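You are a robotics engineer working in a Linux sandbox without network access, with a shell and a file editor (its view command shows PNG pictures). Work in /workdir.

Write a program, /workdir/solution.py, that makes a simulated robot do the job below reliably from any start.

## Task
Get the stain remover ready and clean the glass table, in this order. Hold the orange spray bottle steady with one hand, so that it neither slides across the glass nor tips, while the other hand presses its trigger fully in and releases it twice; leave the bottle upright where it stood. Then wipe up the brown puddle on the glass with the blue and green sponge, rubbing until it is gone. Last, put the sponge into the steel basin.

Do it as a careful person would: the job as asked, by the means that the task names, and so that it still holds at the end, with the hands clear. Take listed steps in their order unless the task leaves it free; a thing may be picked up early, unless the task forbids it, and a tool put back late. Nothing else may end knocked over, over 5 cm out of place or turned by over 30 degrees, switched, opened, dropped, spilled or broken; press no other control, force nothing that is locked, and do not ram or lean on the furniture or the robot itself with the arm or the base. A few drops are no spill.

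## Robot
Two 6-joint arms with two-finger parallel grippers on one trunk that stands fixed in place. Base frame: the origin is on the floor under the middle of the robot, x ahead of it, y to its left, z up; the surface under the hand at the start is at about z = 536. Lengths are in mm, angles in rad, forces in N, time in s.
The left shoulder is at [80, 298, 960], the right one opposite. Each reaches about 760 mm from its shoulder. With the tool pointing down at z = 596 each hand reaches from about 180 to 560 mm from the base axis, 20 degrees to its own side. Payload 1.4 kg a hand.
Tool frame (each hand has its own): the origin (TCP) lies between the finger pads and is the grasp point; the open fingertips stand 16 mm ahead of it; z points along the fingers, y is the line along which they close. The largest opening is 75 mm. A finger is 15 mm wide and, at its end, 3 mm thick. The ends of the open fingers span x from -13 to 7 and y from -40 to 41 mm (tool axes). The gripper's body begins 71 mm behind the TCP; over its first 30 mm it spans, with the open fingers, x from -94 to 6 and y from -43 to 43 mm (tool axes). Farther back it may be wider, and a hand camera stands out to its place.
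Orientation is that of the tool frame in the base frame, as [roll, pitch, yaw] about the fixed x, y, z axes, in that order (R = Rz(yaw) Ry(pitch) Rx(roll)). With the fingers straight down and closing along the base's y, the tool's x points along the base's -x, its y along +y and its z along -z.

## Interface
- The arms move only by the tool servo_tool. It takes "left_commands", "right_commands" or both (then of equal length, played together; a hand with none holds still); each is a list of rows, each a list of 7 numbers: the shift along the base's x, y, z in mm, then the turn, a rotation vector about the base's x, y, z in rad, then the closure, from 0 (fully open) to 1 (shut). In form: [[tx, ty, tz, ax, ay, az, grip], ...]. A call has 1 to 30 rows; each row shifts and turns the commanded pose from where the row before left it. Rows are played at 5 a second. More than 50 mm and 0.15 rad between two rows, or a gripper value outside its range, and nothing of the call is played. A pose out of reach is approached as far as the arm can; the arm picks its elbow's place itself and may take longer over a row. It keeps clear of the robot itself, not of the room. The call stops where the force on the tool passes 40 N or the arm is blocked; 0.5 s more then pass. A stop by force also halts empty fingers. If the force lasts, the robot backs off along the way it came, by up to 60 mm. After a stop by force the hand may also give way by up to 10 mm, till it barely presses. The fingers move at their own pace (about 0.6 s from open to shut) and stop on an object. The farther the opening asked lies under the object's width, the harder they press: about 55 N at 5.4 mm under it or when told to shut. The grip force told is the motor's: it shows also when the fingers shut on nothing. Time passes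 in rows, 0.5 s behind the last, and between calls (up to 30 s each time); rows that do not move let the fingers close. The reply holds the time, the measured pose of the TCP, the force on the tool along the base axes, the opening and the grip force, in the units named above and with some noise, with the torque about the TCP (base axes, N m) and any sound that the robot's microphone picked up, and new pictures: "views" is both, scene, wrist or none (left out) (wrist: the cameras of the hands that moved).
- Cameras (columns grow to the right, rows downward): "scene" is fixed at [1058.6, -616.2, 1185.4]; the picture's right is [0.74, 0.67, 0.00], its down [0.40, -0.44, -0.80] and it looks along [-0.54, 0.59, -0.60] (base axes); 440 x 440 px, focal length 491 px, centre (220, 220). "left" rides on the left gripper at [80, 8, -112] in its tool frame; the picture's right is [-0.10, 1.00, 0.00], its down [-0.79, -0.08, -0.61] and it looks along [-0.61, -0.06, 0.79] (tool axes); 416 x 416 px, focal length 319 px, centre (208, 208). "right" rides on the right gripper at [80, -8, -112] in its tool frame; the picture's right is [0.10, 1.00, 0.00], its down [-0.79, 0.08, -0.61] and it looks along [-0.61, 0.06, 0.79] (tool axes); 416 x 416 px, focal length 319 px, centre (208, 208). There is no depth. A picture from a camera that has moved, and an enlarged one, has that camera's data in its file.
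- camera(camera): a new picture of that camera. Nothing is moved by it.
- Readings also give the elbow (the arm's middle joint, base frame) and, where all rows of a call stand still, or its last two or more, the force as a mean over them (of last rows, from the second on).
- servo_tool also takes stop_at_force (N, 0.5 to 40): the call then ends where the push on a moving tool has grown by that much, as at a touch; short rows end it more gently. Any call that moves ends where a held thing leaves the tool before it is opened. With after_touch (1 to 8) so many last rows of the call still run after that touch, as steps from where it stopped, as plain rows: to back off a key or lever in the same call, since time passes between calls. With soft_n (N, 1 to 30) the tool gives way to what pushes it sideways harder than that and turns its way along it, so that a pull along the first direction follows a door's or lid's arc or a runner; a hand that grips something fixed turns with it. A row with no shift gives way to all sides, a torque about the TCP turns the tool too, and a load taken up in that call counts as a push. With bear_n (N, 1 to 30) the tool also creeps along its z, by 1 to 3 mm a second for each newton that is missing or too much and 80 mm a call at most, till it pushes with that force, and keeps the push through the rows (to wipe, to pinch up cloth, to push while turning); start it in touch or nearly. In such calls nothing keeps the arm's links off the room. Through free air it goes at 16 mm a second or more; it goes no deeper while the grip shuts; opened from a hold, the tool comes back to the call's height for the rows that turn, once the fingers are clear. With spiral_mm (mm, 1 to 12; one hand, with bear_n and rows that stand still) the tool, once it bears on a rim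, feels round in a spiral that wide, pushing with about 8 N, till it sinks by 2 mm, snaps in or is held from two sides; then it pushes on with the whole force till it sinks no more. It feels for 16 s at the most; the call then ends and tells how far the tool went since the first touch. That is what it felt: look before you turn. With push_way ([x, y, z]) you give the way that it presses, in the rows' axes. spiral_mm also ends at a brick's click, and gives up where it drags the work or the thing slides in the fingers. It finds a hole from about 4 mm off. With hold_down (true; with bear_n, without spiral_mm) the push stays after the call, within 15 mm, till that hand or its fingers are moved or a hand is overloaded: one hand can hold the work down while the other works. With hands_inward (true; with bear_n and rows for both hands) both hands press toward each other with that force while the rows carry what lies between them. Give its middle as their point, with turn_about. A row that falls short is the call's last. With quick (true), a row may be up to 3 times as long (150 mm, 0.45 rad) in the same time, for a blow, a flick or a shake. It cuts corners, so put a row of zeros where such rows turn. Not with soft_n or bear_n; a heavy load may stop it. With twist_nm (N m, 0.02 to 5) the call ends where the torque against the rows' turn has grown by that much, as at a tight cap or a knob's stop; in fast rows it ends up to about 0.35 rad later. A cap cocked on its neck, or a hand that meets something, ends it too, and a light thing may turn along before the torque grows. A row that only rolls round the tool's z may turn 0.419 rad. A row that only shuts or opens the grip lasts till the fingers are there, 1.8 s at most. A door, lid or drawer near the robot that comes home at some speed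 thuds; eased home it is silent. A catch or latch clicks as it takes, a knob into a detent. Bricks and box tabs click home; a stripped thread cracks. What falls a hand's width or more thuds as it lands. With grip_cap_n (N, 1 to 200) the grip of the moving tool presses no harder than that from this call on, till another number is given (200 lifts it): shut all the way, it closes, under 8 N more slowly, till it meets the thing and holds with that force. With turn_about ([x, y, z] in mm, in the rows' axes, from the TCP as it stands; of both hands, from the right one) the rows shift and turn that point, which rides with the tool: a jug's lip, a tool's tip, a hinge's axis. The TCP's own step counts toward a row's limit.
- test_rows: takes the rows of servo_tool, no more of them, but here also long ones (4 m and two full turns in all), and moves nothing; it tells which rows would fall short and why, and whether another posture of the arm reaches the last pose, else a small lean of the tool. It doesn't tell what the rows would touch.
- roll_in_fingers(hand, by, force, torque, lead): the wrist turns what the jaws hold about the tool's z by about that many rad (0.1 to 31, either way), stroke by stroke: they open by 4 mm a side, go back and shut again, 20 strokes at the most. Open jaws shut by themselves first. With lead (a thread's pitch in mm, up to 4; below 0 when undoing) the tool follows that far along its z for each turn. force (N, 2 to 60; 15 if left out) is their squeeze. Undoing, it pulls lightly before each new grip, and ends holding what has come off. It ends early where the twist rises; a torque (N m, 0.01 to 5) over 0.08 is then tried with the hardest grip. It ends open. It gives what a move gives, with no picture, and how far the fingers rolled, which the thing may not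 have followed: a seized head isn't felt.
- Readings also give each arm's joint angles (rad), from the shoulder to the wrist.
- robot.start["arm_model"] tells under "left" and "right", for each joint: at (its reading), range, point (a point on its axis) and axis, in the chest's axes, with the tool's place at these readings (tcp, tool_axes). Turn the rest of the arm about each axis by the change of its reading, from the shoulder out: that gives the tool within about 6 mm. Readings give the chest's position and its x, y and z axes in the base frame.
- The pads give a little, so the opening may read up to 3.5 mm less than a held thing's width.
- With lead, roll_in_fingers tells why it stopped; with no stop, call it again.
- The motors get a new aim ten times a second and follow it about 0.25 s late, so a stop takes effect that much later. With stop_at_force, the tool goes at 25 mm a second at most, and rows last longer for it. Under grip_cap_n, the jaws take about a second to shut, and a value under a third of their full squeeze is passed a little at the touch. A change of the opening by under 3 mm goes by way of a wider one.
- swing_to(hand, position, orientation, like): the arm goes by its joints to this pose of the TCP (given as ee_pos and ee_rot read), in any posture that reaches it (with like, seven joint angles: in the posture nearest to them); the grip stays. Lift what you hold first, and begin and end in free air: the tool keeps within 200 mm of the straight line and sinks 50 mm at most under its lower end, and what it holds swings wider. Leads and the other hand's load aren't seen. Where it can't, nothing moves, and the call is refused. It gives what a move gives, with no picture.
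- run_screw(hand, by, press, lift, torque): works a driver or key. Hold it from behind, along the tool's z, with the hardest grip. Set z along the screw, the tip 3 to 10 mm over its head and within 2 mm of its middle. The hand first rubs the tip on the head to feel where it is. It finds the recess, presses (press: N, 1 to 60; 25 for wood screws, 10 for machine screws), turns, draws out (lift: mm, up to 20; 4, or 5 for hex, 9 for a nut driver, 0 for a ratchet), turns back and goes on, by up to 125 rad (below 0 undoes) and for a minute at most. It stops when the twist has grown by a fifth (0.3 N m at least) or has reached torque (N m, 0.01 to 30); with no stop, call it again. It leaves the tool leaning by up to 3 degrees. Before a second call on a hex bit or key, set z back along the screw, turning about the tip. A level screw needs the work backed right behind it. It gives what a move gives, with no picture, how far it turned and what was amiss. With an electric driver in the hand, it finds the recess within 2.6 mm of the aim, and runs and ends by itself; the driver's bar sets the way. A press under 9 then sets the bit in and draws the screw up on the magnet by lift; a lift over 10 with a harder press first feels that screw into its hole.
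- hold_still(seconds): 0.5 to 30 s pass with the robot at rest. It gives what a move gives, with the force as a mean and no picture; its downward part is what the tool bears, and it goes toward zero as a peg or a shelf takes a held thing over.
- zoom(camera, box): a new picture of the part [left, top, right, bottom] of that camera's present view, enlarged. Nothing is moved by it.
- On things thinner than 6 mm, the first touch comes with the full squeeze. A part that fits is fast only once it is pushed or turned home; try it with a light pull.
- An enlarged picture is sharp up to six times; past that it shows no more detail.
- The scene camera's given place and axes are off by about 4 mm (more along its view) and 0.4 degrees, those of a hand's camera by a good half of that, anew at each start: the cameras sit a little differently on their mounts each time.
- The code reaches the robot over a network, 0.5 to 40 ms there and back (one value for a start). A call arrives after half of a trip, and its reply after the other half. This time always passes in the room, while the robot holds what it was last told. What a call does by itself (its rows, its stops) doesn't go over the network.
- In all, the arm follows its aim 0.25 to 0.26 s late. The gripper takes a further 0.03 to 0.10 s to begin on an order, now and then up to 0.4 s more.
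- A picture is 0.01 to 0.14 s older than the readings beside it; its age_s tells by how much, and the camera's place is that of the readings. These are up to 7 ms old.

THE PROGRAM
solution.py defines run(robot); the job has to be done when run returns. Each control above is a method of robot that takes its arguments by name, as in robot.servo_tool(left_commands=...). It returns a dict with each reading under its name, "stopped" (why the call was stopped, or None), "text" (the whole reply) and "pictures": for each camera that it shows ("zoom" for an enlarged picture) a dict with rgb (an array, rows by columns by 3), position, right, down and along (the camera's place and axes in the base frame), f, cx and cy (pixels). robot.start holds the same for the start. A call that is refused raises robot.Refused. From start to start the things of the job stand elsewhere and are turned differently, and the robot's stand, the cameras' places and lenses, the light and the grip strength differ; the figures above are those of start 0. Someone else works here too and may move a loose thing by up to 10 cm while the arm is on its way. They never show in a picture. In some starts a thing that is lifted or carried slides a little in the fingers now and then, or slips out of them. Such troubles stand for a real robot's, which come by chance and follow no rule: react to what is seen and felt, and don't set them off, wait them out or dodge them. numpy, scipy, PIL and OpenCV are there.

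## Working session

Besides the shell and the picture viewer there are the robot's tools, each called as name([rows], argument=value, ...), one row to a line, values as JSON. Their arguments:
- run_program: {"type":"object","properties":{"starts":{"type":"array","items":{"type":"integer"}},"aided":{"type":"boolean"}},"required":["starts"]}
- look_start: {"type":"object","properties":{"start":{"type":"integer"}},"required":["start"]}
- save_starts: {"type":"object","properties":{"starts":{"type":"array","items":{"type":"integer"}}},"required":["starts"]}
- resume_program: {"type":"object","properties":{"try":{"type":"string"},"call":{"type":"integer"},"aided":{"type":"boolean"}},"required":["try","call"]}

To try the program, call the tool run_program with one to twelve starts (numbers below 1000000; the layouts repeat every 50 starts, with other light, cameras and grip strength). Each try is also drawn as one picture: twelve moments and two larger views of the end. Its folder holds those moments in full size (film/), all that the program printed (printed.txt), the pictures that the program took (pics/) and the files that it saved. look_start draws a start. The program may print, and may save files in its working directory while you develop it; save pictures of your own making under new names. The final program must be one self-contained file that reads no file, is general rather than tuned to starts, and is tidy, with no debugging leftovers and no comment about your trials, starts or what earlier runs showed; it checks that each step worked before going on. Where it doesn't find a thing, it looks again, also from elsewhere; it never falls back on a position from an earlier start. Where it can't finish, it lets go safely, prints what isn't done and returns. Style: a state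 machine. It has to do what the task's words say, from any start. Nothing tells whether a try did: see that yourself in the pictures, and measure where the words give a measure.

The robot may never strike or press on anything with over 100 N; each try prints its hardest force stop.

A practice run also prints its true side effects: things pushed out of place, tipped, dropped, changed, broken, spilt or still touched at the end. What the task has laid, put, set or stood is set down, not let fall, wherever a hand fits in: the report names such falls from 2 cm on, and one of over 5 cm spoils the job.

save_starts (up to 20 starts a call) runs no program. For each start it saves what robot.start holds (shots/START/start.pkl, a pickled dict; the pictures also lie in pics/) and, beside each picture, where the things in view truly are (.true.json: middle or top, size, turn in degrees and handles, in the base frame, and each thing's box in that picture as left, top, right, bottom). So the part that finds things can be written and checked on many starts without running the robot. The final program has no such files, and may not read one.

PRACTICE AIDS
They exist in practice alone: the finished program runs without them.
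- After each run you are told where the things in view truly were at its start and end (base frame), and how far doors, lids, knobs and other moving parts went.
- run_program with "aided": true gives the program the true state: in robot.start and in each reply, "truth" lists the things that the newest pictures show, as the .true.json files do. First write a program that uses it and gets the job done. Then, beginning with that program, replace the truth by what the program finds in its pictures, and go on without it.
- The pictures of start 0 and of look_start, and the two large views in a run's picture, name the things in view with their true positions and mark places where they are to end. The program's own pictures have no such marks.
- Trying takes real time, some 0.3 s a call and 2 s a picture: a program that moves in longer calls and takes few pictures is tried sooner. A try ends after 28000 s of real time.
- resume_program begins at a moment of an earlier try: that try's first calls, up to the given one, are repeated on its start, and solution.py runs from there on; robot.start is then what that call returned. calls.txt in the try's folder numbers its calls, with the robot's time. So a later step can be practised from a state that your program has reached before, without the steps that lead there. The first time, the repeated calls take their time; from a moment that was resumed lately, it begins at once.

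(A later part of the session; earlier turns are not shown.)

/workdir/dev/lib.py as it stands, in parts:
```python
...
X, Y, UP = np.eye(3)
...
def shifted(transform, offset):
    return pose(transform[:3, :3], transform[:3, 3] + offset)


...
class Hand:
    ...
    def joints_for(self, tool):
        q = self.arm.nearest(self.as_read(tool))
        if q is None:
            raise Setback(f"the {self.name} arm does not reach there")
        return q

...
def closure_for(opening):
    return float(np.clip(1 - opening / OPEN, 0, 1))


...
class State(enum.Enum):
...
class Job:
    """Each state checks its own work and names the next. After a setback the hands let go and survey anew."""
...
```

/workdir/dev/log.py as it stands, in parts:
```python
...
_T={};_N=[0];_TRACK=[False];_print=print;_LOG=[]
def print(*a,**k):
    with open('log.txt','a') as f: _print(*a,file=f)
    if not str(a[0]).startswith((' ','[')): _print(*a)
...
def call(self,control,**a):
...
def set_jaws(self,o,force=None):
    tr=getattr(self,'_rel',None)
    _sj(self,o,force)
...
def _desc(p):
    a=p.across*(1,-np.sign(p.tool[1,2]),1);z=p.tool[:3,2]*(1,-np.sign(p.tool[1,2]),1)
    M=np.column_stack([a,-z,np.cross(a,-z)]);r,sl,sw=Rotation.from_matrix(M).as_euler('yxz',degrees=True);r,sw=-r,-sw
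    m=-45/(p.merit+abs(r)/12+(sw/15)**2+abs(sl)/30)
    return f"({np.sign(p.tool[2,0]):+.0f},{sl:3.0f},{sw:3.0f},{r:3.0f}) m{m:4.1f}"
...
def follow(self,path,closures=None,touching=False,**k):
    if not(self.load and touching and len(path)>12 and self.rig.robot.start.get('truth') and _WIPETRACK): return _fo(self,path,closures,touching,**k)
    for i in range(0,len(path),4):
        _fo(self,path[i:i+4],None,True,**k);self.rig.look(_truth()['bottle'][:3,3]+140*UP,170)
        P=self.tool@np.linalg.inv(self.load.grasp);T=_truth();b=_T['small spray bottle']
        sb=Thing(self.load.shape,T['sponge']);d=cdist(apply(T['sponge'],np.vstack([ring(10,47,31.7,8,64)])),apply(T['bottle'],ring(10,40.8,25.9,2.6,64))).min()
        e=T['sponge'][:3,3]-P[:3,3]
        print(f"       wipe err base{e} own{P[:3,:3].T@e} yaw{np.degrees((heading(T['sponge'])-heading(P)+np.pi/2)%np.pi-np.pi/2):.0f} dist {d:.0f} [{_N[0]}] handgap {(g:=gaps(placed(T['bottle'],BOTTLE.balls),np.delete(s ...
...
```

```bash
cd /workdir; cat dev/log.py; ls runs | tail -30; cat runs/083_start1018/log.txt | head -120
```

```text
# ---- DEV LOGGING
import time as _t
np.set_printoptions(suppress=True,precision=1,linewidth=220)
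_T={};_N=[0];_TRACK=[False];_print=print;_LOG=[]
def print(*a,**k):
    with open('log.txt','a') as f: _print(*a,file=f)
    if not str(a[0]).startswith((' ','[')): _print(*a)
def _truth():
    T=_T;o={}
    if 'small spray bottle' in T:
        b=T['small spray bottle'];B=standing(*b['centre'][:2],np.radians(b['yaw']+180));o['bottle']=shifted(B,-8.3*B[:3,0])
    if 'sponge' in T:
        k=np.array(T['sponge']['corners']);e=max((k[1]-k[0],k[2]-k[1]),key=lambda e:np.linalg.norm(e[:2]));o['sponge']=raised(standing(*T['sponge']['centre'][:2],np.arctan2(e[1],e[0])),T['sponge']['centre'][2]-552)
    if 'steel basin' in T: o['basin']=standing(*T['steel basin']['centre'][:2],0)
    return o
_call=Rig.call
def call(self,control,**a):
    _N[0]+=1
    before={h.name:h.reported for h in self.hands}
    try: r=_call(self,control,**a)
    except Setback as e: print('   ! refused',_N[0],str(e)[:200]);raise
    if control=='swing_to':
        h=getattr(self,a['hand']);d=distance(before[h.name],h.reported)
        with open('moves.txt','a') as f: _print(_N[0],'SWING',h.name,'cmd was off',(h.command-before[h.name])[:3,3],'moved',round(d,1),'F',r[h.name+'_contact_force'],h.opening,h.squeeze,file=f)
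        if d>4: print('   ! swing moved',_N[0],round(d,1))
    for t in r.get('truth') or []: _T[t['name']]=t
    if r.get('stopped'): print('   ! call',_N[0],r['stopped'][:150])
    for l in r['text'].split('\n'):
        if 'short' in l or (a.get('bear_n') and not re.match(r'(left|right)_|chest|time|\w+ joints',l)): print('   ! text',_N[0],control,l[:220])
    if _TRACK[0] and control=='servo_tool' and self.robot.start.get('truth'):
        h=self.left if 'left_commands' in a else self.right
        if _TRACK[0](h):
            for t in self.robot.camera(camera=h.name).get('truth') or []: _T[t['name']]=t
            b=_T['small spray bottle'];n=h.name
            print(f"       ~{_N[0]} {n} rows{len(a[n+'_commands'])} B{b['centre']} {b['yaw']} {b['tilt']} trig{_T.get('small spray bottle trigger',{}).get('now')} open{h.opening} {h.squeeze} L{r['left_ee_pos']} {r['left_contact_force']} R{r['right_ee_pos']} {r['right_contact_force']}")
    if control=='servo_tool':
        for n in('left','right'):
            if n+'_commands' in a:
                rows=np.array(a[n+'_commands'])
                with open('moves.txt','a') as f: _print(_N[0],n,len(rows),'sum',rows[:,:3].sum(0),np.degrees(rows[:,3:6].sum(0)),'from',getattr(self,n).command[:3,3],'pos',r[n+'_ee_pos'],'rot',r[n+'_ee_rot'],'q',r[n+'_joint angles'],'F',r[n+'_contact_force'],r[n+'_opening'],r[n+'_grip_force'],r['stopped'] or '',file=f)
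        if r.get('stopped') and 'left the tool' not in r['stopped']: self.robot.camera(camera='scene')
    if r.get('sound'): print('   ! sound',_N[0],r['sound'])
    return r
Rig.call=call
def _wrap(name):
    f=getattr(Job,name)
    def g(self,*a,**k):
        print(f"[{_N[0]}] t={self.rig.reading['time']:.0f} {name}",flush=True)
        try: return f(self,*a,**k)
        finally:
            T=_truth();row=''
            for n in('bottle','basin','sponge'):
                th=getattr(self.scout,n)
                if th and n in T and name in('survey','release','hand_over','stow','verify','take_hold'): row+=f" {n} {th.place[:2,3]} err{(th.place-T[n])[:2,3]} {np.degrees((heading(th.place)-heading(T[n])+th.shape.period/2)%th.shape.period-th.shape.period/2):.0f}d"
            b=_T.get('small spray bottle')
            if b and name in('survey','take_hold','reach_trigger','pump','release','wipe','verify'): row+=f" B{b['centre']} {b['yaw']} {b['tilt']}"
            if name=='take_hold' and self.holder: row+=f" holder {self.holder.name} {self.holder.opening} {self.holder.squeeze}"
            if name in('find_puddle','inspect') and self.stains is not None: row+=f" stains {len(self.stains)*4} {self.stains.mean(0) if len(self.stains) else ''}"
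            if name in('pick','wipe') and self.carrier: row+=f" {self.carrier.name} {self.carrier.opening} {self.carrier.squeeze} shift{self.carrier.shift} twist{np.degrees(Rotation.from_matrix(self.carrier.twist).as_rotvec())}"
            if row: print('  ',row)
    setattr(Job,name,g)
for n in 'survey aim take_hold reach_trigger pump release find_puddle pick wipe hand_over inspect stow verify'.split(): _wrap(n)
import pickle as _pk
_fit=fit_shape;_F=[];_R=[]
def fit_shape(*a,**k):
    r=_fit(*a,**k)
    if a[0].girths: _F.append((r,a[0],a[1]))
    return r
_rec=Hand.recognise
def recognise(self,shape,guess,view=None,roughly=True):
    _F.clear()
    try: return _rec(self,shape,guess,view,roughly)
    finally:
        if _F:
            (p,f),sh,v=max(_F,key=lambda r:r[0][1]);T=_truth().get('bottle' if shape is BOTTLE else 'sponge')
            print(f"     [{_N[0]}] see {self.name} {shape.tint} {[round(r[0][1],2) for r in _F]} c{cover(sh,v,p):.2f} d{apply(p,sh.middle)-apply(guess,sh.middle)} r{np.degrees(turn_between(guess,p))} rel{(np.linalg.inv(p)@self.tool)[:3,3]} sh{self.shift} tw{np.degrees(Rotation.from_matrix(self.twist).as_rotvec())}")
            _pk.dump(dict(colour=v.colour.astype(np.uint8),seen=v.seen>0,place=v.place,focal=v.focal,centre=v.centre,guess=guess,fit=p,score=f,tint=shape.tint,roughly=roughly,tool=self.tool,reported=self.reported,q=self.q,truth=T,hand=self.name),open(f'see_{_N[0]:03d}.pkl','wb'))
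Hand.recognise=recognise
_fot=fit_on_table
def fit_on_table(shape,view,spot):
    r=_fot(shape,view,spot);print(f"     [{_N[0]}] fit {shape.tint} {shape.size[2]:.0f} {'scene' if view.fixed else 'hand'} {r[0].place[:2,3]} {r[1]:.2f}");return r
_fr=find_rim
def find_rim(view):
    r=_fr(view);print(f"     [{_N[0]}] rim {r[0].place[:2,3]} {r[1]:.2f}");return r
_wt=Job.work_trigger
def work_trigger(self,*w):
    _wt(self,*w)
    if self.rig.robot.start.get('truth') and not _TRACK[0]: self.rig.call('camera',camera='scene')
    print('     trigger',self.presser.opening,self.presser.squeeze,round(self.pinch.released,1),round(self.pinch.pressed,1),_T.get('small spray bottle trigger',{}).get('now'),_T.get('small spray bottle',{}).get('centre'))
Job.work_trigger=work_trigger
_lo=Scout.look_over
def look_over(self,p):
    print('     lookout for',len(p),'points');return _lo(self,p)
Scout.look_over=look_over
_sj=Hand.set_jaws
def set_jaws(self,o,force=None):
    tr=getattr(self,'_rel',None)
    _sj(self,o,force)
Hand.set_jaws=set_jaws
_sd=Job.set_down
def set_down(self,hand,tool):
    g=hand.load.grasp;P=tool@np.linalg.inv(g)
    if self.rig.robot.start.get('truth'):
        self.rig.call('camera',camera=hand.name);print('     held sponge: believed',apply(hand.tool@np.linalg.inv(g),(0,0,16)),'true',_T['sponge']['centre'])
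    print('     set down at',apply(P,(0,0,16)),'tip',round(np.degrees(np.arccos(min(1,P[2,2])))),'gap',round(gaps(hand.arm.balls(hand.arm.solve(tool)[0]),self.scout.basin.balls).min()))
    _sd(self,hand,tool)
Job.set_down=set_down
_pw=Job.plan_wipe
def _plan_wipe(self,hand,load,points):
    r=_pw(self,hand,load,points)
    if hand.load and r: print('     wipe plan',len(points),'covered',round(r[1].mean(),3),'rows',len(r[0]))
    return r
Job.plan_wipe=_plan_wipe

def _desc(p):
    a=p.across*(1,-np.sign(p.tool[1,2]),1);z=p.tool[:3,2]*(1,-np.sign(p.tool[1,2]),1)
    M=np.column_stack([a,-z,np.cross(a,-z)]);r,sl,sw=Rotation.from_matrix(M).as_euler('yxz',degrees=True);r,sw=-r,-sw
    m=-45/(p.merit+abs(r)/12+(sw/15)**2+abs(sl)/30)
    return f"({np.sign(p.tool[2,0]):+.0f},{sl:3.0f},{sw:3.0f},{r:3.0f}) m{m:4.1f}"
_hi=Job.home_in
def home_in(self,hand,thing,grasp,*a,**k):
    T=thing.place@grasp.tool
    print('     home',hand.name,grasp.tool[:3,3],'z',grasp.tool[:3,2].round(2).tolist(),_desc(grasp) if isinstance(grasp,Pinch) else '',f"room{hand.room(T):.2f} gap{gaps(hand.arm.balls(hand.arm.solve(T)[0]),self.rig.other(hand).balls()).min():.0f}")
    seen=_hi(self,hand,thing,grasp,*a,**k)
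    print('     miss',apply(np.linalg.inv(seen@grasp.tool),hand.tool[:3,3]),np.degrees(turn_between(seen@grasp.tool,hand.tool)))
    return seen
Job.home_in=home_in
_fo=Hand.follow
def follow(self,path,closures=None,touching=False,**k):
    if not(self.load and touching and len(path)>12 and self.rig.robot.start.get('truth') and _WIPETRACK): return _fo(self,path,closures,touching,**k)
    for i in range(0,len(path),4):
        _fo(self,path[i:i+4],None,True,**k);self.rig.look(_truth()['bottle'][:3,3]+140*UP,170)
        P=self.tool@np.linalg.inv(self.load.grasp);T=_truth();b=_T['small spray bottle']
        sb=Thing(self.load.shape,T['sponge']);d=cdist(apply(T['sponge'],np.vstack([ring(10,47,31.7,8,64)])),apply(T['bottle'],ring(10,40.8,25.9,2.6,64))).min()
        e=T['sponge'][:3,3]-P[:3,3]
        print(f"       wipe err base{e} own{P[:3,:3].T@e} yaw{np.degrees((heading(T['sponge'])-heading(P)+np.pi/2)%np.pi-np.pi/2):.0f} dist {d:.0f} [{_N[0]}] handgap {(g:=gaps(placed(T['bottle'],BOTTLE.balls),np.delete(self.balls(),range(26,26+len(self.load.balls)),0)+[*e,0])).min():.0f}#{g.argmin()} B{b['centre']} {b['yaw']} F{self.rig.reading[self.name+'_contact_force']}")
Hand.follow=follow
_WIPETRACK=False
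081_start1021
081_start1026
081_start902
081_start909
081_start923
081_start928
082_start1000
082_start1001
082_start1003
082_start1005
082_start1006
082_start1007
082_start1008
082_start1011
082_start1012
082_start1013
082_start1015
082_start923
083_start1002
083_start1006
083_start1008
083_start1018
083_start1019
083_start1020
083_start1022
083_start1024
083_start1025
083_start1027
083_start1029
083_start928
[0] t=0 survey
     [8] fit orange 224 scene [438.5 -33.4] 0.90
     [9] rim [ 488. -320.] 0.79
     [10] rim [ 488. -320.] 0.75
     [12] fit blue-green 32 scene [498.8 142. ] 0.99
     [12] fit blue-green 62 scene [509.6 136.5] 0.69
[12] t=6 aim
     [17] fit orange 224 scene [438.5 -33.3] 0.91
     [18] see left orange [0.9, 0.9] c0.90 d[11.5 -6.4 16.2] r[ 2.3 -1.2 -2.2] rel[ 41.8 -63.8 183.2] sh[0. 0. 0.] tw[0. 0. 0.]
     [22] fit orange 224 scene [438.4 -33.4] 0.90
     [23] see right orange [0.83, 0.82] c0.84 d[ 6.9 10.5 -1.1] r[-0.3 -0.6  2. ] rel[ 71.7   1.7 307.5] sh[0. 0. 0.] tw[0. 0. 0.]
[23] t=32 take_hold
     home right [  5.    0.  214.6] z [0.0, 0.0, -1.0]  room0.29 gap36
     [26] see right orange [0.86, 0.86] c0.76 d[0.8 1.5 4.2] r[ 0.7 -0.6 -0.2] rel[  5.9   1.5 265. ] sh[ -7.7 -10.9   0.8] tw[ 0.3  0.6 -2. ]
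     [28] see right orange [0.86] c0.77 d[0.7 0.5 1.4] r[ 0.  -0.2 -0.1] rel[  6.5  -1.  252.4] sh[ -7.7 -10.9   0.8] tw[ 0.3  0.6 -2. ]
     [34] see right orange [0.89] c0.82 d[-1.6 -1.4 -0.1] r[-0.2  0.1  0.2] rel[  2.8   2.5 215.2] sh[ -7.7 -10.9   0.8] tw[ 0.3  0.6 -2. ]
     [36] see right orange [0.86] c0.82 d[0.1 0.9 0.9] r[ 0.1 -0.1  0.1] rel[  6.   -0.1 213.2] sh[ -7.7 -10.9   0.8] tw[ 0.3  0.6 -2. ]
     miss [1.  0.1 1.5] [-0.   0.2 -0.2]
    holder right 23.8 53.8
[39] t=46 reach_trigger
     [40] see left orange [0.9, 0.89] c0.89 d[-0.7  0.5 -0.8] r[ 0.1 -0.1 -0.2] rel[ 41.2 -62.7 183.2] sh[ -9.8   5.  -13.5] tw[-2.3  1.2  2.2]
   ! text 41 test_rows left hand would fall short: row 1 (row 1: the arm would meet the other arm; short by 30.0 mm and 0.07 rad; another posture of the arm reaches the last pose)
     [45] see left orange [0.88, 0.88] c0.87 d[-3.1 -2.7 -0.3] r[-0.   0.1  0.4] rel[ 39.4 -31.7 189.5] sh[ -8.9   4.3 -12.5] tw[-2.4  1.3  2.4]
     home left [ 10.3   7.2 161. ] z [-0.49, 0.69, -0.53] (+1, 32, 35, -0) m 7.5 room0.21 gap22
     [49] see left orange [0.87, 0.87] c0.87 d[ 2.   1.6 -0.4] r[-0.1 -0.2  0.2] rel[ 38.1 -32.5 189.9] sh[ -6.1   7.2 -12.3] tw[-2.4  1.2  2. ]
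     [57] see left orange [0.85] c0.86 d[ 0.3  0.5 -1.2] r[0.  0.1 0.1] rel[ 31.4 -21.5 185.6] sh[ -6.1   7.2 -12.3] tw[-2.4  1.2  2. ]
     [63] see left orange [0.85] c0.83 d[-0.5 -0.1 -0.2] r[0.1 0.  0.1] rel[ 21.   -7.9 171.1] sh[ -6.1   7.2 -12.3] tw[-2.4  1.2  2. ]
     [68] see left orange [0.84] c0.72 d[-0.5 -1.1  0.6] r[ 0.  -0.4  0. ] rel[ 10.8   7.5 160.2] sh[ -6.1   7.2 -12.3] tw[-2.4  1.2  2. ]
     miss [-0.7  0.6  0.4] [-0.6 -0.1  0.1]
[68] t=64 pump
     trigger 47.7 24.6 58.0 49.4 None None
     trigger 74.6 0.0 58.0 49.4 None None
     [72] see left orange [0.84] c0.75 d[-0.5 -0.2 -0.6] r[ 0.2  0.1 -0.9] rel[ 10.7   5.5 160.9] sh[ -6.1   7.2 -12.3] tw[-2.4  1.2  2. ]
     [77] see left orange [0.83] c0.75 d[0.6 0.5 0.6] r[-0.1  0.1  0. ] rel[ 10.2   6.1 159.4] sh[ -6.1   7.2 -12.3] tw[-2.4  1.2  2. ]
     [79] see left orange [0.85] c0.72 d[-0.  -0.2 -0.1] r[-0.1  0.  -0.1] rel[  9.8   7.4 161.3] sh[ -6.1   7.2 -12.3] tw[-2.4  1.2  2. ]
[79] t=74 pump
     trigger 48.3 23.6 58.0 49.4 None None
     trigger 74.5 0.0 58.0 49.4 None None
[82] t=81 release
   ! refused 83 swing_to was refused: it found no way there; nothing moved
   ! text 86 servo_tool left hand out of reach, approached as far as the arm can: row 3 (row 3: the arm would meet the other arm; short by 9.0 mm and 0.0 rad)
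   ! text 87 servo_tool left hand out of reach, approached as far as the arm can: row 1 (row 1: the arm would meet the other arm; short by 20.0 mm and 0.017 rad)
   ! text 88 servo_tool left hand out of reach, approached as far as the arm can: row 1 (row 1: the arm would meet the other arm; short by 29.0 mm and 0.017 rad)
   ! refused 89 swing_to was refused: it found no way there; nothing moved
     [101] fit orange 224 scene [437.2 -35.3] 0.90
[101] t=107 find_puddle
    stains 6144 [365.2 115.6 536. ]
[103] t=107 pick
     [107] fit blue-green 32 scene [498.9 141.9] 0.95
     [108] see left blue-green [0.98, 0.98] c0.95 d[ -4.7   7.6 -13.5] r[-0.7  2.7  0.3] rel[-24.7  -3.5 125.5] sh[ -6.1   7.2 -12.3] tw[-2.4  1.2  2. ]
     home left [-4.  0. 21.] z [0.0, 0.0, -1.0]  room0.18 gap412
     [111] see left blue-green [0.98, 0.98] c0.96 d[ 1.3  1.2 -0.5] r[-0.2  0.4  0. ] rel[-5.7  1.5 74.8] sh[-6.6 -1.6  0.7] tw[-1.8 -1.4  1.7]
     [114] see left blue-green [0.98] c0.97 d[-0.4 -0.5  1. ] r[-0.1  0.1  0.1] rel[-3.2 -0.9 55.7] sh[-6.6 -1.6  0.7] tw[-1.8 -1.4  1.7]
     [116] see left blue-green [0.98] c0.96 d[-0.1 -1.4 -0.4] r[-0.   0.1  0. ] rel[-3.2  2.8 20. ] sh[-6.6 -1.6  0.7] tw[-1.8 -1.4  1.7]
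     miss [-0.8  2.8  1. ] [ 0.3  0.2 -0.3]
    left 39.0 9.2 shift[-6.6 -1.6  0.6] twist[-1.4 -2.   1.7]
[119] t=131 wipe
     [121] fit orange 224 scene [437.3 -35.3] 0.90
     [121] rim [ 488. -320.] 0.79
     [122] rim [ 488. -320.] 0.75
     wipe plan 1536 covered 1.0 rows 72
    left 38.9 9.3 shift[-6.6 -1.6  0.6] twist[-1.4 -2.   1.7]
[130] t=154 hand_over
     set down at [325.  65. 552.] tip 0 gap 209
     [143] fit blue-green 32 scene [323.3  64.6] 0.97
     [143] fit blue-green 62 scene [345.1  67. ] 0.54
[143] t=190 inspect
    stains 0 
[144] t=190 pick
     [148] fit blue-green 32 scene [323.4  64.6] 0.97
     [149] see right blue-green [0.96, 0.96] c0.93 d[-3.4  3.6  2. ] r[-0.1  1.2  0.6] rel[-46.9  -4.7 133. ] sh[ -6.7 -11.7  -5.5] tw[-0.3  1.4 -2. ]
     home right [-4.8  0.  22. ] z [0.17, 0.0, -0.98]  room0.47 gap179
     [152] see right blue-green [0.97, 0.96] c0.93 d[-0.6  0.7 -0.4] r[-0.4 -0.2 -0.4] rel[-12.9  -0.7  77.3] sh[ -6.2 -15.1  -8.2] tw[-0.2  0.2 -2.6]
     [156] see right blue-green [0.97] c0.94 d[-2.5  0.4 -1. ] r[0.  0.1 0.2] rel[-8.8 -1.6 56.4] sh[ -6.2 -15.1  -8.2] tw[-0.2  0.2 -2.6]
     [158] see right blue-green [0.97] c0.95 d[-0.3  0.6  0.9] r[ 0.3 -0.3 -0.1] rel[-4.3 -0.9 21.2] sh[ -6.2 -15.1  -8.2] tw[-0.2  0.2 -2.6]
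     miss [-0.3 -0.9  0.9] [-0.1 -0.1  0.1]
    right 38.3 8.6 shift[ -6.2 -15.1  -7.7] twist[-0.1  0.6 -2.6]
[161] t=219 stow
     [165] fit orange 224 scene [437.3 -35.3] 0.90
     [165] rim [ 488. -320.] 0.76
     [166] rim [ 488. -320.] 0.74
     set down at [ 486.6 -319.9  558.9] tip 5 gap 30
[174] t=240 verify
     [176] fit orange 224 scene [437.3 -35.3] 0.90
     [176] rim [ 488. -320.] 0.76
     [177] rim [ 488. -320.] 0.75
The job is done.
```

```bash
cd /workdir; ls runs/083_start1018 | grep -v see_; cat runs/083_start1018/printed.txt | tail -20; for d in runs/07[6-9]_* runs/08*_*; do if [ -f $d/log.txt ]; then echo "$d $(grep -E 'home.*\) m' $d/log.txt | sed -E 's/.*(\(.*\) m[ 0-9.]+).*/\1/' | tail -1) $(grep trigger $d/log.txt | grep -v reach | awk '$2<70{printf "%s/%s (%s,%s) ", $2,$3,$4,$5}')"; fi; done
```

```text
calls.txt
film
film.png
log.txt
moves.txt
pics
printed.txt
solution.py
The job is done.
runs/077_start524 (-1,  8, 28,-10) m 6.2  46.8/26.4 (59.1,47.8) 46.6/27.4 (59.1,47.8) 
runs/077_start525 (-1, 16, 14,-10) m 3.2  49.1/26.9 (61.3,48.9) 49.6/26.5 (61.3,48.9) 
runs/077_start527 (+1, 48,  0, 10) m 6.4  53.4/27.2 (64.4,53.8) 53.3/26.6 (64.4,53.8) 
runs/077_start700 (+1, 24, -7, -0) m 6.1  48.8/24.5 (62.4,49.8) 48.6/24.4 (62.4,49.8) 
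runs/077_start712 (-1, 12, 14, -0) m 4.6  48.2/29.6 (62.1,51.4) 49.5/23.2 (62.1,51.4) 
runs/077_start720 (-1, 12,  0,  0) m 2.2  43.6/23.5 (62.0,49.4) 50.0/23.8 (62.0,49.4) 
runs/077_start721 (+1, 24, -7, 20) m 6.2  58.0/24.1 (66.1,55.4) 58.2/23.2 (66.1,55.4) 
runs/077_start722 (-1,  8, 28,-10) m 6.2  46.5/24.4 (59.1,47.8) 46.6/24.1 (59.1,47.8) 
runs/077_start724 (+1, 24, 35, 20) m 4.6  55.1/24.2 (59.0,51.1) 55.9/24.0 (59.0,51.1) 
runs/077_start725 (-1, -8,-14, 10) m 2.9  50.5/24.5 (62.6,54.3) 53.0/26.4 (62.6,54.3) 
runs/077_start727 (+1, 48,  0,  0) m 4.4  45.9/24.5 (63.0,52.5) 49.6/25.9 (63.0,52.5) 
runs/077_start729 (-1,  0, 35,-10) m 7.3  45.5/24.9 (56.6,46.1) 46.9/23.2 (56.6,46.1) 
runs/078_start801 (+1, 24,-14, -0) m 4.9  48.7/26.7 (61.1,49.8) 49.1/25.9 (61.1,49.8) 
runs/078_start802 (+1, 24,-14, 20) m 5.9  57.7/25.5 (66.3,55.7) 57.5/24.5 (66.3,55.7) 
runs/078_start803 (+1, 24, -0, 10) m 7.5  54.2/24.8 (64.5,53.8) 53.9/24.6 (64.5,53.8) 
runs/078_start804 (-1,  8,  7, -0) m 5.1  51.8/25.1 (61.9,51.5) 52.0/25.0 (61.9,51.5) 
runs/078_start805 (+1, 24,  7, 10) m 7.5  54.3/24.9 (64.5,53.9) 54.8/25.3 (64.5,53.9) 
runs/078_start807 (-1,  8, 14, -0) m 5.6  51.7/25.2 (62.1,51.4) 51.1/24.8 (62.1,51.4) 
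runs/078_start808 (-1,  0,  0, 10) m 5.1  54.2/24.7 (64.8,54.1) 53.5/23.8 (64.8,54.1) 
runs/078_start809 (-1,  4, 28,-10) m 6.6  46.4/24.1 (58.9,47.7) 46.9/24.5 (58.9,47.7) 
runs/078_start810 (-1, 12, 28,-10) m 4.7  45.5/28.9 (58.6,46.5) 46.7/24.2 (58.6,46.5) 
runs/078_start813 (-1,  4, 28,-10) m 6.6  48.4/26.5 (58.9,47.7) 46.3/24.6 (58.9,47.7) 
runs/078_start817 (-1, 12, 14, -0) m 4.6  50.2/25.9 (62.1,51.4) 50.6/28.1 (62.1,51.4) 
runs/078_start824 (+1, 32, -7,  0) m 4.7  47.1/23.6 (62.4,49.8) 48.4/24.3 (62.4,49.8) 
runs/079_start805 (+1, 24,  7, 10) m 7.5  53.0/24.1 (64.5,53.9) 54.7/24.8 (64.5,53.9) 
runs/079_start806 (-1,  8, 14, -0) m 5.6  52.0/27.9 (62.1,51.4) 52.2/27.0 (62.1,51.4) 
runs/079_start811 (+1, 16, 14, -0) m 7.5  49.6/26.4 (62.1,52.9) 49.8/28.7 (62.1,52.9) 
runs/079_start814 (-1,  4,  0, 10) m 4.9  55.1/27.9 (64.8,54.1) 55.5/27.8 (64.8,54.1) 
runs/079_start815 (+1, 24, 14,  0) m 7.5  50.1/25.5 (62.1,52.9) 50.0/24.2 (62.1,52.9) 
runs/079_start816 (-1,  8, 14, -0) m 5.6  51.0/25.8 (62.1,51.4) 51.1/25.5 (62.1,51.4) 
runs/079_start818 (+1, 24,-14, -0) m 4.9  47.9/26.2 (61.1,49.8) 47.7/23.9 (61.1,49.8) 
runs/079_start819 (-1,  8, 14, -0) m 5.6  50.6/28.7 (62.1,51.4) 51.2/24.1 (62.1,51.4) 
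runs/079_start823 (-1,  4,  7,  0) m 5.7  50.5/23.6 (61.9,51.5) 50.7/29.3 (61.9,51.5) 
runs/079_start826 (-1,  8, 14, -0) m 5.6  51.3/24.3 (62.1,51.4) 51.8/25.5 (62.1,51.4) 
runs/079_start828 (-1,  8,  0, 10) m 4.5  54.2/26.1 (64.8,54.0) 54.5/26.1 (64.8,54.0) 
runs/079_start855 (-1,  0, 21, -0) m 6.6  51.9/24.4 (62.1,52.3) 52.0/24.8 (62.1,52.3) 
runs/080_start902 (+1, 40,-14, 20) m 6.2  56.8/26.7 (66.6,55.9) 57.6/26.0 (66.6,55.9) 
runs/080_start904 (+1, 16, 14,-10) m 7.2  47.7/24.7 (62.7,49.3) 47.6/24.9 (62.7,49.3) 
runs/080_start909 (-1,  8,  7, -0) m 5.1  51.5/24.4 (61.9,51.5) 51.6/24.4 (61.9,51.5) 
runs/080_start917 (-1, 12,  7,  0) m 4.3  51.4/27.2 (61.9,51.5) 51.8/28.0 (61.9,51.5) 
runs/080_start923 (-1,  8,  0, 10) m 4.5  54.0/28.4 (64.8,54.0) 54.4/26.6 (64.8,54.0) 
runs/080_start928 (-1,  8,  7, -0) m 5.1  60.1/27.5 (67.6,56.9) 61.9/23.9 (67.6,56.9) 51.6/23.4 (61.9,51.5) 
runs/081_start1002 (+1, 24,-14, 20) m 5.9  58.4/27.2 (66.3,55.7) 58.8/25.7 (66.3,55.7) 
runs/081_start1004 (-1,  8,  7, -0) m 5.1  51.0/24.4 (61.9,51.5) 51.9/25.1 (61.9,51.5) 
runs/081_start1010 (-1, 12, 28,-10) m 4.7  45.9/23.7 (58.6,46.5) 44.9/24.4 (58.6,46.5) 
runs/081_start1014 (-1,  0,  7, -0) m 6.4  48.8/26.9 (61.9,51.5) 51.5/28.8 (61.9,51.5) 
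runs/081_start1016 (-1,  8, 14, -0) m 5.6  51.8/24.9 (62.1,51.4) 52.9/25.3 (62.1,51.4) 
runs/081_start1017 (-1, 12, 28,-10) m 4.7  46.3/23.2 (58.6,46.5) 45.6/26.3 (58.6,46.5) 
runs/081_start1021 (+1, 24, -7, 20) m 6.2  58.0/24.4 (66.1,55.4) 58.4/24.6 (66.1,55.4) 
runs/081_start1026 (-1,  8, 14, -0) m 5.6  51.2/24.2 (62.1,51.4) 51.9/24.6 (62.1,51.4) 
runs/081_start902 (+1, 24,-14, 20) m 5.9  57.4/24.3 (66.3,55.7) 58.2/25.5 (66.3,55.7) 
runs/081_start909 (-1,  4, 28,-10) m 6.6  47.0/29.3 (58.9,47.7) 46.6/28.8 (58.9,47.7) 
runs/081_start923 (-1,  4,  7,  0) m 5.7  51.6/28.9 (61.9,51.5) 51.3/29.7 (61.9,51.5) 
runs/081_start928 (-1,  8,  7, -0) m 5.1  50.5/23.8 (61.9,51.5) 50.8/23.5 (61.9,51.5) 
runs/082_start1000 (+1, 24, -7, 10) m 6.5  54.8/27.4 (64.4,53.7) 54.5/27.0 (64.4,53.7) 
runs/082_start1001 (+1, 24,-14, -0) m 4.9  47.8/24.5 (61.1,49.8) 48.4/27.0 (61.1,49.8) 
runs/082_start1003 (+1, 24, -0, 10) m 7.5  54.2/24.9 (64.5,53.8) 54.0/24.2 (64.5,53.8) 
runs/082_start1005 (+1, 16, 14,-10) m 7.2  47.4/25.0 (62.7,49.3) 47.7/24.1 (62.7,49.3) 
runs/082_start1006 (-1,  8, 14, -0) m 5.6  51.7/28.0 (62.1,51.4) 51.3/26.9 (62.1,51.4) 
runs/082_start1007 (-1,  8, 28,-10) m 6.2  47.1/24.4 (59.1,47.8) 48.0/25.5 (59.1,47.8) 
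runs/082_start1008 (-1,  0,  0, 10) m 5.1  54.1/25.9 (64.8,54.1) 54.3/26.3 (64.8,54.1) 
runs/082_start1011 (+1, 16, 14, -0) m 7.5  50.1/27.9 (62.1,52.9) 50.9/27.8 (62.1,52.9) 
runs/082_start1012 (-1, 12, 14, -0) m 4.6  48.6/29.3 (62.1,51.4) 49.4/29.3 (62.1,51.4) 
runs/082_start1013 (-1,  4, 28,-10) m 6.6  47.5/24.2 (58.9,47.7) 47.0/29.3 (58.9,47.7) 
runs/082_start1015 (+1, 24, 14,  0) m 7.5  50.4/24.9 (62.1,52.9) 50.6/25.1 (62.1,52.9) 
runs/082_start923 (-1,  4,  7,  0) m 5.7  50.8/29.3 (61.9,51.5) 50.7/24.3 (61.9,51.5) 
runs/083_start1002 (+1, 24,-14, 20) m 5.9  57.8/25.6 (66.3,55.7) 58.2/23.6 (66.3,55.7) 
runs/083_start1006 (-1,  8, 14, -0) m 5.6  51.8/28.4 (62.1,51.4) 51.1/27.8 (62.1,51.4) 
runs/083_start1008 (-1,  0,  0, 10) m 5.1  54.0/25.4 (64.8,54.1) 54.0/25.8 (64.8,54.1) 
runs/083_start1018 (+1, 32, 35, -0) m 7.5  47.7/24.6 (58.0,49.4) 48.3/23.6 (58.0,49.4) 
runs/083_start1019 (-1,  8, 14, -0) m 5.6  51.4/29.1 (62.1,51.4) 50.5/24.1 (62.1,51.4) 
runs/083_start1020 (-1, 12,  0, 10) m 3.4  55.4/22.5 (64.7,54.0) 55.4/25.7 (64.7,54.0) 
runs/083_start1022 (-1,  8, 28,-10) m 6.2  45.7/23.9 (59.1,47.8) 46.7/25.1 (59.1,47.8) 
runs/083_start1024 (+1, 32,-14, 20) m 5.9  57.0/24.0 (66.0,55.3) 56.5/24.8 (66.0,55.3) 
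runs/083_start1025 (-1, 16, 14,-10) m 3.2  47.7/24.6 (61.3,48.9) 48.8/26.4 (61.3,48.9) 
runs/083_start1027 (+1, 48,  0,  0) m 4.4  42.7/23.8 (63.0,52.5) 49.8/24.8 (63.0,52.5) 
runs/083_start1029 (-1,  8,  7, -0) m 5.1  51.5/24.1 (61.9,51.5) 52.0/25.1 (61.9,51.5) 
runs/083_start928 (-1,  8,  7, -0) m 5.1  51.1/23.8 (61.9,51.5) 51.9/23.7 (61.9,51.5) 
```

```bash
cd /workdir; cat build.sh; cat > dev/force.py <<'EOF'


def squeeze_trigger(self):
    hand, pinch = self.presser, self.pinch
    hand.set_jaws(pinch.released + 6)
    widths = np.append(np.arange(pinch.released + 1, 34, -5), 30)
    spans=np.clip(widths + 1.5, pinch.pressed - 1, pinch.released)
    tools = [shifted(pinch.tool, (span - pinch.released) / 2 * pinch.across + 1.5 * UP) for span in spans]
    hand.follow([hand.joints_for(self.bottle_seen @ tool) for tool in tools],
                    [closure_for(width) for width in widths], touching=True, lead=0.9, grip_cap_n=18 if self.presses==0 else 28)
    row=f'FORCE {_desc(pinch)} {pinch.released:.1f} {pinch.pressed:.1f}:'
    for f in ((None,23,28,36,45,55) if self.presses==0 else (None,40)):
        if f: hand.set_jaws(30,force=f)
        self.rig.call('camera',camera='scene')
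        row+=f" | {hand.squeeze}N {hand.opening} {_T.get('small spray bottle trigger',{}).get('now')}"
    print(row, _T['small spray bottle']['centre'], _T['small spray bottle']['tilt'])
Job.squeeze_trigger=squeeze_trigger
Job.find_puddle=lambda self: State.DONE
EOF
./build.sh src/[0-9]* dev/log.py dev/force.py
```

```text
#!/bin/bash
cd /workdir; cat "$@" > solution.py; python3 -m py_compile solution.py
```

run_program(starts=[1018,1027,1015,1022,1020,1029,1002,1001,1005,1025,1003,1012], aided=true)

```text
start 1018: the program ran to its end; ended at 95 s after 92 calls; force stops 0; side effects: sponge was laid on the spill, not wiped over it; picture: runs/084_start1018/film.png
truly, at the start (base frame, mm): small spray bottle middle [444.0, -39.0, 648.0], turned 78.0 degrees; small spray bottle trigger middle [438.0, -69.0, 716.0], turned to -0.0 degrees (shut 0.0, open 20.0); sponge middle [508.0, 146.0, 552.0]; steel basin middle [494.0, -320.0, 575.0], turned 72.0 degrees
truly, at the end (base frame, mm): small spray bottle middle [443.0, -39.0, 648.0], turned 76.0 degrees; small spray bottle trigger middle [436.0, -69.0, 716.0], turned to -0.0 degrees (shut 0.0, open 20.0); sponge middle [508.0, 146.0, 552.0]; steel basin middle [494.0, -320.0, 575.0], turned 72.0 degrees
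truly, parts that move: small spray bottle trigger turns from 0 (shut) to 20 (open) degrees: -0 at the start, -0 to 20 on the way, -0 at the end
FORCE (+1, 24, 35, 10) m 6.8 57.6 49.2: | 14.1N 54.6 4.1 | 19.9N 53.3 8.4 | 23.3N 52.1 12.2 | 28.5N 50.2 17.4 | 38.0N 49.4 20.0 | 53.3N 49.3 20.0 [442.0, -39.0, 648.0] 0
FORCE (+1, 24, 35, 10) m 6.8 57.6 49.2: | 23.7N 51.4 11.9 | 28.8N 49.8 16.6 [441.0, -39.0, 648.0] 0
Not done: the puddle is not gone; the sponge is not in the basin.

start 1027: the program ran to its end; ended at 255 s after 264 calls; force stops 0; side effects: sponge was laid on the spill, not wiped over it; picture: runs/084_start1027/film.png
truly, at the start (base frame, mm): small spray bottle middle [403.0, -105.0, 648.0], turned 112.0 degrees; small spray bottle trigger middle [414.0, -133.0, 716.0], turned to -0.0 degrees (shut 0.0, open 20.0); sponge middle [481.0, 198.0, 552.0]; steel basin middle [587.0, -387.0, 575.0], turned -136.0 degrees
truly, at the end (base frame, mm): small spray bottle middle [424.0, -130.0, 648.0], turned 112.0 degrees; small spray bottle trigger middle [436.0, -159.0, 716.0], turned to -0.0 degrees (shut 0.0, open 20.0); sponge middle [481.0, 198.0, 552.0]; steel basin middle [587.0, -387.0, 575.0], turned -136.0 degrees
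truly, parts that move: small spray bottle trigger turns from 0 (shut) to 20 (open) degrees: -0 at the start, -0 to 20 on the way, -0 at the end
FORCE (+1, 48,  0,  0) m 4.4 63.0 52.5: | 14.3N 49.1 20.0 | 19.8N 48.8 20.0 | 25.3N 48.5 20.0 | 30.4N 47.8 20.0 | 41.1N 41.2 20.0 | 51.7N 40.9 0.9 [405.0, -105.0, 649.0] 1
Setback while working the trigger: the left hand pushes the orange thing along
Setback while reaching for the trigger: the left hand does not see the orange thing where it was
FORCE (+1, 40,-14, 20) m 6.2 66.6 55.9: | 23.9N 58.0 20.0 | 29.7N 57.5 20.0 [425.0, -131.0, 648.0] 0
Not done: the puddle is not gone; the sponge is not in the basin.

start 1015: the program ran to its end; ended at 100 s after 102 calls; force stops 0; side effects: sponge was laid on the spill, not wiped over it; picture: runs/084_start1015/film.png
truly, at the start (base frame, mm): small spray bottle middle [364.0, -34.0, 648.0], turned 53.0 degrees; small spray bottle trigger middle [346.0, -58.0, 716.0], turned to -0.0 degrees (shut 0.0, open 20.0); sponge middle [369.0, 293.0, 552.0]; steel basin middle [517.0, -347.0, 575.0], turned -26.0 degrees
truly, at the end (base frame, mm): small spray bottle middle [363.0, -35.0, 648.0], turned 53.0 degrees; small spray bottle trigger middle [345.0, -60.0, 716.0], turned to -0.0 degrees (shut 0.0, open 20.0); sponge middle [369.0, 293.0, 552.0]; steel basin middle [517.0, -347.0, 575.0], turned -26.0 degrees
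truly, parts that move: small spray bottle trigger turns from 0 (shut) to 20 (open) degrees: -0 at the start, -0 to 20 on the way, -0 at the end
FORCE (+1, 24, 14,  0) m 7.5 62.1 52.9: | 11.0N 52.9 16.3 | 24.2N 50.4 20.0 | 24.3N 50.4 20.0 | 30.2N 50.0 20.0 | 40.3N 49.8 20.0 | 50.0N 49.5 20.0 [364.0, -33.0, 648.0] 0
FORCE (+1, 24, 14,  0) m 7.5 62.1 52.9: | 25.2N 50.2 20.0 | 40.0N 50.2 20.0 [363.0, -36.0, 649.0] 0
Not done: the puddle is not gone; the sponge is not in the basin.

start 1022: the program ran to its end; ended at 98 s after 99 calls; force stops 0; side effects: sponge was laid on the spill, not wiped over it; picture: runs/084_start1022/film.png
truly, at the start (base frame, mm): small spray bottle middle [562.0, 96.0, 648.0], turned 57.0 degrees; small spray bottle trigger middle [545.0, 71.0, 716.0], turned to -0.0 degrees (shut 0.0, open 20.0); sponge middle [455.0, 252.0, 552.0]; steel basin middle [535.0, -279.0, 575.0], turned 144.0 degrees
truly, at the end (base frame, mm): small spray bottle middle [562.0, 96.0, 648.0], turned 57.0 degrees; small spray bottle trigger middle [546.0, 71.0, 716.0], turned to -0.0 degrees (shut 0.0, open 20.0); sponge middle [455.0, 252.0, 552.0]; steel basin middle [535.0, -279.0, 575.0], turned 144.0 degrees
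truly, parts that move: small spray bottle trigger turns from 0 (shut) to 20 (open) degrees: -0 at the start, -0 to 20 on the way, -0 at the end
FORCE (-1,  8, 21,-10) m 6.4 60.5 48.7: | 12.8N 51.4 17.1 | 20.2N 49.6 20.0 | 26.3N 49.6 20.0 | 30.7N 49.6 20.0 | 40.6N 49.3 20.0 | 51.5N 49.2 20.0 [563.0, 96.0, 648.0] 0
FORCE (-1,  8, 21,-10) m 6.4 60.5 48.7: | 25.2N 49.0 20.0 | 40.1N 49.2 20.0 [562.0, 96.0, 648.0] 0
Not done: the puddle is not gone; the sponge is not in the basin.

start 1020: the program ran to its end; ended at 92 s after 90 calls; force stops 0; side effects: sponge was laid on the spill, not wiped over it; picture: runs/084_start1020/film.png
truly, at the start (base frame, mm): small spray bottle middle [591.0, 164.0, 648.0], turned 77.0 degrees; small spray bottle trigger middle [584.0, 134.0, 716.0], turned to -0.0 degrees (shut 0.0, open 20.0); sponge middle [547.0, 409.0, 552.0]; steel basin middle [518.0, -265.0, 575.0], turned 160.0 degrees
truly, at the end (base frame, mm): small spray bottle middle [589.0, 164.0, 648.0], turned 77.0 degrees; small spray bottle trigger middle [583.0, 134.0, 716.0], turned to -0.0 degrees (shut 0.0, open 20.0); sponge middle [547.0, 409.0, 552.0]; steel basin middle [518.0, -265.0, 575.0], turned 160.0 degrees
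truly, parts that move: small spray bottle trigger turns from 0 (shut) to 20 (open) degrees: -0 at the start, -0 to 20 on the way, -0 at the end
FORCE (-1, 12,  0, 10) m 3.4 64.7 54.0: | 15.0N 59.3 12.5 | 18.9N 56.8 18.6 | 26.3N 55.0 20.0 | 33.3N 54.8 20.0 | 44.6N 54.7 20.0 | 55.8N 54.5 20.0 [590.0, 164.0, 648.0] 0
FORCE (-1, 12,  0, 10) m 3.4 64.7 54.0: | 23.8N 55.1 20.0 | 30.8N 54.3 20.0 [589.0, 164.0, 648.0] 0
Not done: the puddle is not gone; the sponge is not in the basin.

start 1029: the program ran to its end; ended at 96 s after 101 calls; force stops 0; side effects: sponge was laid on the spill, not wiped over it; picture: runs/084_start1029/film.png
truly, at the start (base frame, mm): small spray bottle middle [580.0, -32.0, 648.0], turned -27.0 degrees; small spray bottle trigger middle [553.0, -19.0, 716.0], turned to -0.0 degrees (shut 0.0, open 20.0); sponge middle [506.0, 186.0, 552.0]; steel basin middle [465.0, -240.0, 575.0], turned 178.0 degrees
truly, at the end (base frame, mm): small spray bottle middle [581.0, -34.0, 648.0], turned -27.0 degrees; small spray bottle trigger middle [553.0, -21.0, 716.0], turned to -0.0 degrees (shut 0.0, open 20.0); sponge middle [506.0, 186.0, 552.0]; steel basin middle [465.0, -240.0, 575.0], turned 178.0 degrees
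truly, parts that move: small spray bottle trigger turns from 0 (shut) to 20 (open) degrees: -0 at the start, -0 to 20 on the way, -0 at the end
FORCE (-1,  8,  7, -0) m 5.1 61.9 51.5: | 14.3N 51.4 20.0 | 20.2N 51.4 20.0 | 25.2N 51.3 20.0 | 30.3N 51.3 20.0 | 40.0N 51.0 20.0 | 50.6N 51.0 20.0 [580.0, -33.0, 648.0] 0
FORCE (-1,  8,  7, -0) m 5.1 61.9 51.5: | 25.4N 51.2 20.0 | 40.2N 51.1 20.0 [581.0, -33.0, 648.0] 0
Not done: the puddle is not gone; the sponge is not in the basin.

start 1002: the program ran to its end; ended at 89 s after 98 calls; force stops 0; side effects: sponge was laid on the spill, not wiped over it; picture: runs/084_start1002/film.png
truly, at the start (base frame, mm): small spray bottle middle [602.0, 59.0, 648.0], turned 176.0 degrees; small spray bottle trigger middle [633.0, 57.0, 716.0], turned to -0.0 degrees (shut 0.0, open 20.0); sponge middle [578.0, 272.0, 552.0]; steel basin middle [570.0, -215.0, 575.0], turned 32.0 degrees
truly, at the end (base frame, mm): small spray bottle middle [601.0, 61.0, 648.0], turned 176.0 degrees; small spray bottle trigger middle [631.0, 59.0, 716.0], turned to -0.0 degrees (shut 0.0, open 20.0); sponge middle [578.0, 272.0, 552.0]; steel basin middle [570.0, -215.0, 575.0], turned 32.0 degrees
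truly, parts that move: small spray bottle trigger turns from 0 (shut) to 20 (open) degrees: -0 at the start, -0 to 20 on the way, -0 at the end
FORCE (+1, 24,-14, 20) m 5.9 66.3 55.7: | 11.5N 64.7 6.0 | 18.3N 58.7 20.0 | 24.3N 57.8 20.0 | 35.2N 56.4 20.0 | 34.6N 56.4 20.0 | 54.3N 55.2 20.0 [601.0, 59.0, 649.0] 0
FORCE (+1, 24,-14, 20) m 5.9 66.3 55.7: | 25.2N 58.2 20.0 | 31.2N 57.0 20.0 [601.0, 60.0, 649.0] 0
Not done: the puddle is not gone; the sponge is not in the basin.

start 1001: the program ran to its end; ended at 110 s after 110 calls; force stops 0; side effects: sponge was laid on the spill, not wiped over it; picture: runs/084_start1001/film.png
truly, at the start (base frame, mm): small spray bottle middle [434.0, -18.0, 648.0], turned 135.0 degrees; small spray bottle trigger middle [456.0, -40.0, 716.0], turned to -0.0 degrees (shut 0.0, open 20.0); sponge middle [524.0, 149.0, 552.0]; steel basin middle [487.0, -317.0, 575.0], turned -162.0 degrees
truly, at the end (base frame, mm): small spray bottle middle [431.0, -16.0, 648.0], turned 136.0 degrees; small spray bottle trigger middle [453.0, -38.0, 716.0], turned to -0.0 degrees (shut 0.0, open 20.0); sponge middle [524.0, 149.0, 552.0]; steel basin middle [487.0, -317.0, 575.0], turned -162.0 degrees
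truly, parts that move: small spray bottle trigger turns from 0 (shut) to 20 (open) degrees: -0 at the start, -0 to 20 on the way, -0 at the end
FORCE (+1, 24,-14, -0) m 4.9 61.1 49.8: | 16.1N 48.4 20.0 | 21.3N 48.3 20.0 | 27.6N 48.3 20.0 | 32.6N 48.0 20.0 | 43.8N 47.9 20.0 | 55.0N 47.4 20.0 [434.0, -18.0, 648.0] 0
FORCE (+1, 24,-14, -0) m 4.9 61.1 49.8: | 25.6N 47.8 20.0 | 32.6N 47.7 20.0 [433.0, -17.0, 648.0] 0
Not done: the puddle is not gone; the sponge is not in the basin.

start 1005: the program ran to its end; ended at 105 s after 98 calls; force stops 0; side effects: sponge was laid on the spill, not wiped over it; picture: runs/084_start1005/film.png
truly, at the start (base frame, mm): small spray bottle middle [508.0, -33.0, 648.0], turned -51.0 degrees; small spray bottle trigger middle [489.0, -9.0, 716.0], turned to -0.0 degrees (shut 0.0, open 20.0); sponge middle [537.0, 186.0, 552.0]; steel basin middle [678.0, -243.0, 575.0], turned 69.0 degrees
truly, at the end (base frame, mm): small spray bottle middle [508.0, -34.0, 648.0], turned -51.0 degrees; small spray bottle trigger middle [489.0, -11.0, 716.0], turned to -0.0 degrees (shut 0.0, open 20.0); sponge middle [537.0, 186.0, 552.0]; steel basin middle [678.0, -243.0, 575.0], turned 69.0 degrees
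truly, parts that move: small spray bottle trigger turns from 0 (shut) to 20 (open) degrees: -0 at the start, -0 to 20 on the way, -0 at the end
FORCE (+1, 24,  7, 10) m 7.5 64.5 53.9: | 13.1N 54.2 19.9 | 19.7N 54.1 20.0 | 24.6N 54.0 20.0 | 30.0N 53.6 20.0 | 39.2N 53.3 20.0 | 49.1N 52.8 20.0 [508.0, -33.0, 648.0] 0
FORCE (+1, 24,  7, 10) m 7.5 64.5 53.9: | 24.8N 54.2 20.0 | 39.3N 54.1 20.0 [509.0, -34.0, 648.0] 0
Not done: the puddle is not gone; the sponge is not in the basin.

start 1025: the program ran to its end; ended at 92 s after 95 calls; force stops 0; side effects: sponge was laid on the spill, not wiped over it; picture: runs/084_start1025/film.png
truly, at the start (base frame, mm): small spray bottle middle [641.0, 29.0, 648.0], turned 131.0 degrees; small spray bottle trigger middle [660.0, 6.0, 716.0], turned to -0.0 degrees (shut 0.0, open 20.0); sponge middle [572.0, 240.0, 552.0]; steel basin middle [526.0, -212.0, 575.0], turned 99.0 degrees
truly, at the end (base frame, mm): small spray bottle middle [639.0, 28.0, 648.0], turned 130.0 degrees; small spray bottle trigger middle [659.0, 5.0, 716.0], turned to -0.0 degrees (shut 0.0, open 20.0); sponge middle [572.0, 240.0, 552.0]; steel basin middle [526.0, -212.0, 575.0], turned 99.0 degrees
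truly, parts that move: small spray bottle trigger turns from 0 (shut) to 20 (open) degrees: -0 at the start, -0 to 20 on the way, -0 at the end
FORCE (-1, 16, 14,-10) m 3.2 61.3 48.9: | 15.4N 48.8 20.0 | 22.0N 48.4 20.0 | 28.7N 48.4 20.0 | 33.4N 48.4 20.0 | 33.6N 48.4 20.0 | 56.1N 48.2 20.0 [640.0, 28.0, 648.0] 0
FORCE (-1, 16, 14,-10) m 3.2 61.3 48.9: | 28.1N 48.7 20.0 | 33.2N 48.7 20.0 [639.0, 28.0, 648.0] 0
Not done: the puddle is not gone; the sponge is not in the basin.

start 1003: the program ran to its end; ended at 97 s after 101 calls; force stops 0; side effects: sponge was laid on the spill, not wiped over it; picture: runs/084_start1003/film.png
truly, at the start (base frame, mm): small spray bottle middle [479.0, -30.0, 648.0], turned 169.0 degrees; small spray bottle trigger middle [509.0, -36.0, 716.0], turned to -0.0 degrees (shut 0.0, open 20.0); sponge middle [553.0, 191.0, 552.0]; steel basin middle [530.0, -336.0, 575.0], turned -67.0 degrees
truly, at the end (base frame, mm): small spray bottle middle [478.0, -29.0, 648.0], turned 170.0 degrees; small spray bottle trigger middle [509.0, -34.0, 716.0], turned to -0.0 degrees (shut 0.0, open 20.0); sponge middle [553.0, 191.0, 552.0]; steel basin middle [530.0, -336.0, 575.0], turned -67.0 degrees
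truly, parts that move: small spray bottle trigger turns from 0 (shut) to 20 (open) degrees: -0 at the start, -0 to 20 on the way, -0 at the end
FORCE (+1, 24, -0, 10) m 7.5 64.5 53.8: | 14.6N 54.9 20.0 | 19.5N 54.7 20.0 | 25.3N 54.6 20.0 | 30.1N 54.8 20.0 | 39.8N 54.4 20.0 | 50.0N 54.2 20.0 [479.0, -30.0, 648.0] 0
FORCE (+1, 24, -0, 10) m 7.5 64.5 53.8: | 24.8N 54.1 20.0 | 39.6N 54.0 20.0 [480.0, -30.0, 648.0] 0
Not done: the puddle is not gone; the sponge is not in the basin.

start 1012: the program ran to its end; ended at 98 s after 98 calls; force stops 0; side effects: sponge was laid on the spill, not wiped over it; picture: runs/084_start1012/film.png
truly, at the start (base frame, mm): small spray bottle middle [538.0, 40.0, 648.0], turned -111.0 degrees; small spray bottle trigger middle [548.0, 69.0, 716.0], turned to -0.0 degrees (shut 0.0, open 20.0); sponge middle [544.0, 285.0, 552.0]; steel basin middle [622.0, -297.0, 575.0], turned 121.0 degrees
truly, at the end (base frame, mm): small spray bottle middle [538.0, 39.0, 648.0], turned -112.0 degrees; small spray bottle trigger middle [549.0, 67.0, 716.0], turned to -0.0 degrees (shut 0.0, open 20.0); sponge middle [544.0, 285.0, 552.0]; steel basin middle [622.0, -297.0, 575.0], turned 121.0 degrees
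truly, parts that move: small spray bottle trigger turns from 0 (shut) to 20 (open) degrees: -0 at the start, -0 to 20 on the way, -0 at the end
FORCE (-1, 12, 14, -0) m 4.6 62.1 51.4: | 11.1N 49.0 17.1 | 18.5N 46.4 20.0 | 26.0N 45.4 20.0 | 31.8N 42.0 20.0 | 37.1N 40.0 20.0 | 55.3N 39.4 20.0 [537.0, 39.0, 649.0] 1
FORCE (-1, 12, 14, -0) m 4.6 62.1 51.4: | 29.4N 49.3 20.0 | 35.9N 49.0 20.0 [537.0, 39.0, 649.0] 0
Not done: the puddle is not gone; the sponge is not in the basin.
```

```bash
cd /workdir; sed -i 's/else (None,40)/else (None,55)/' dev/force.py; ./build.sh src/[0-9]* dev/log.py dev/force.py
```

```text
(no output)
```

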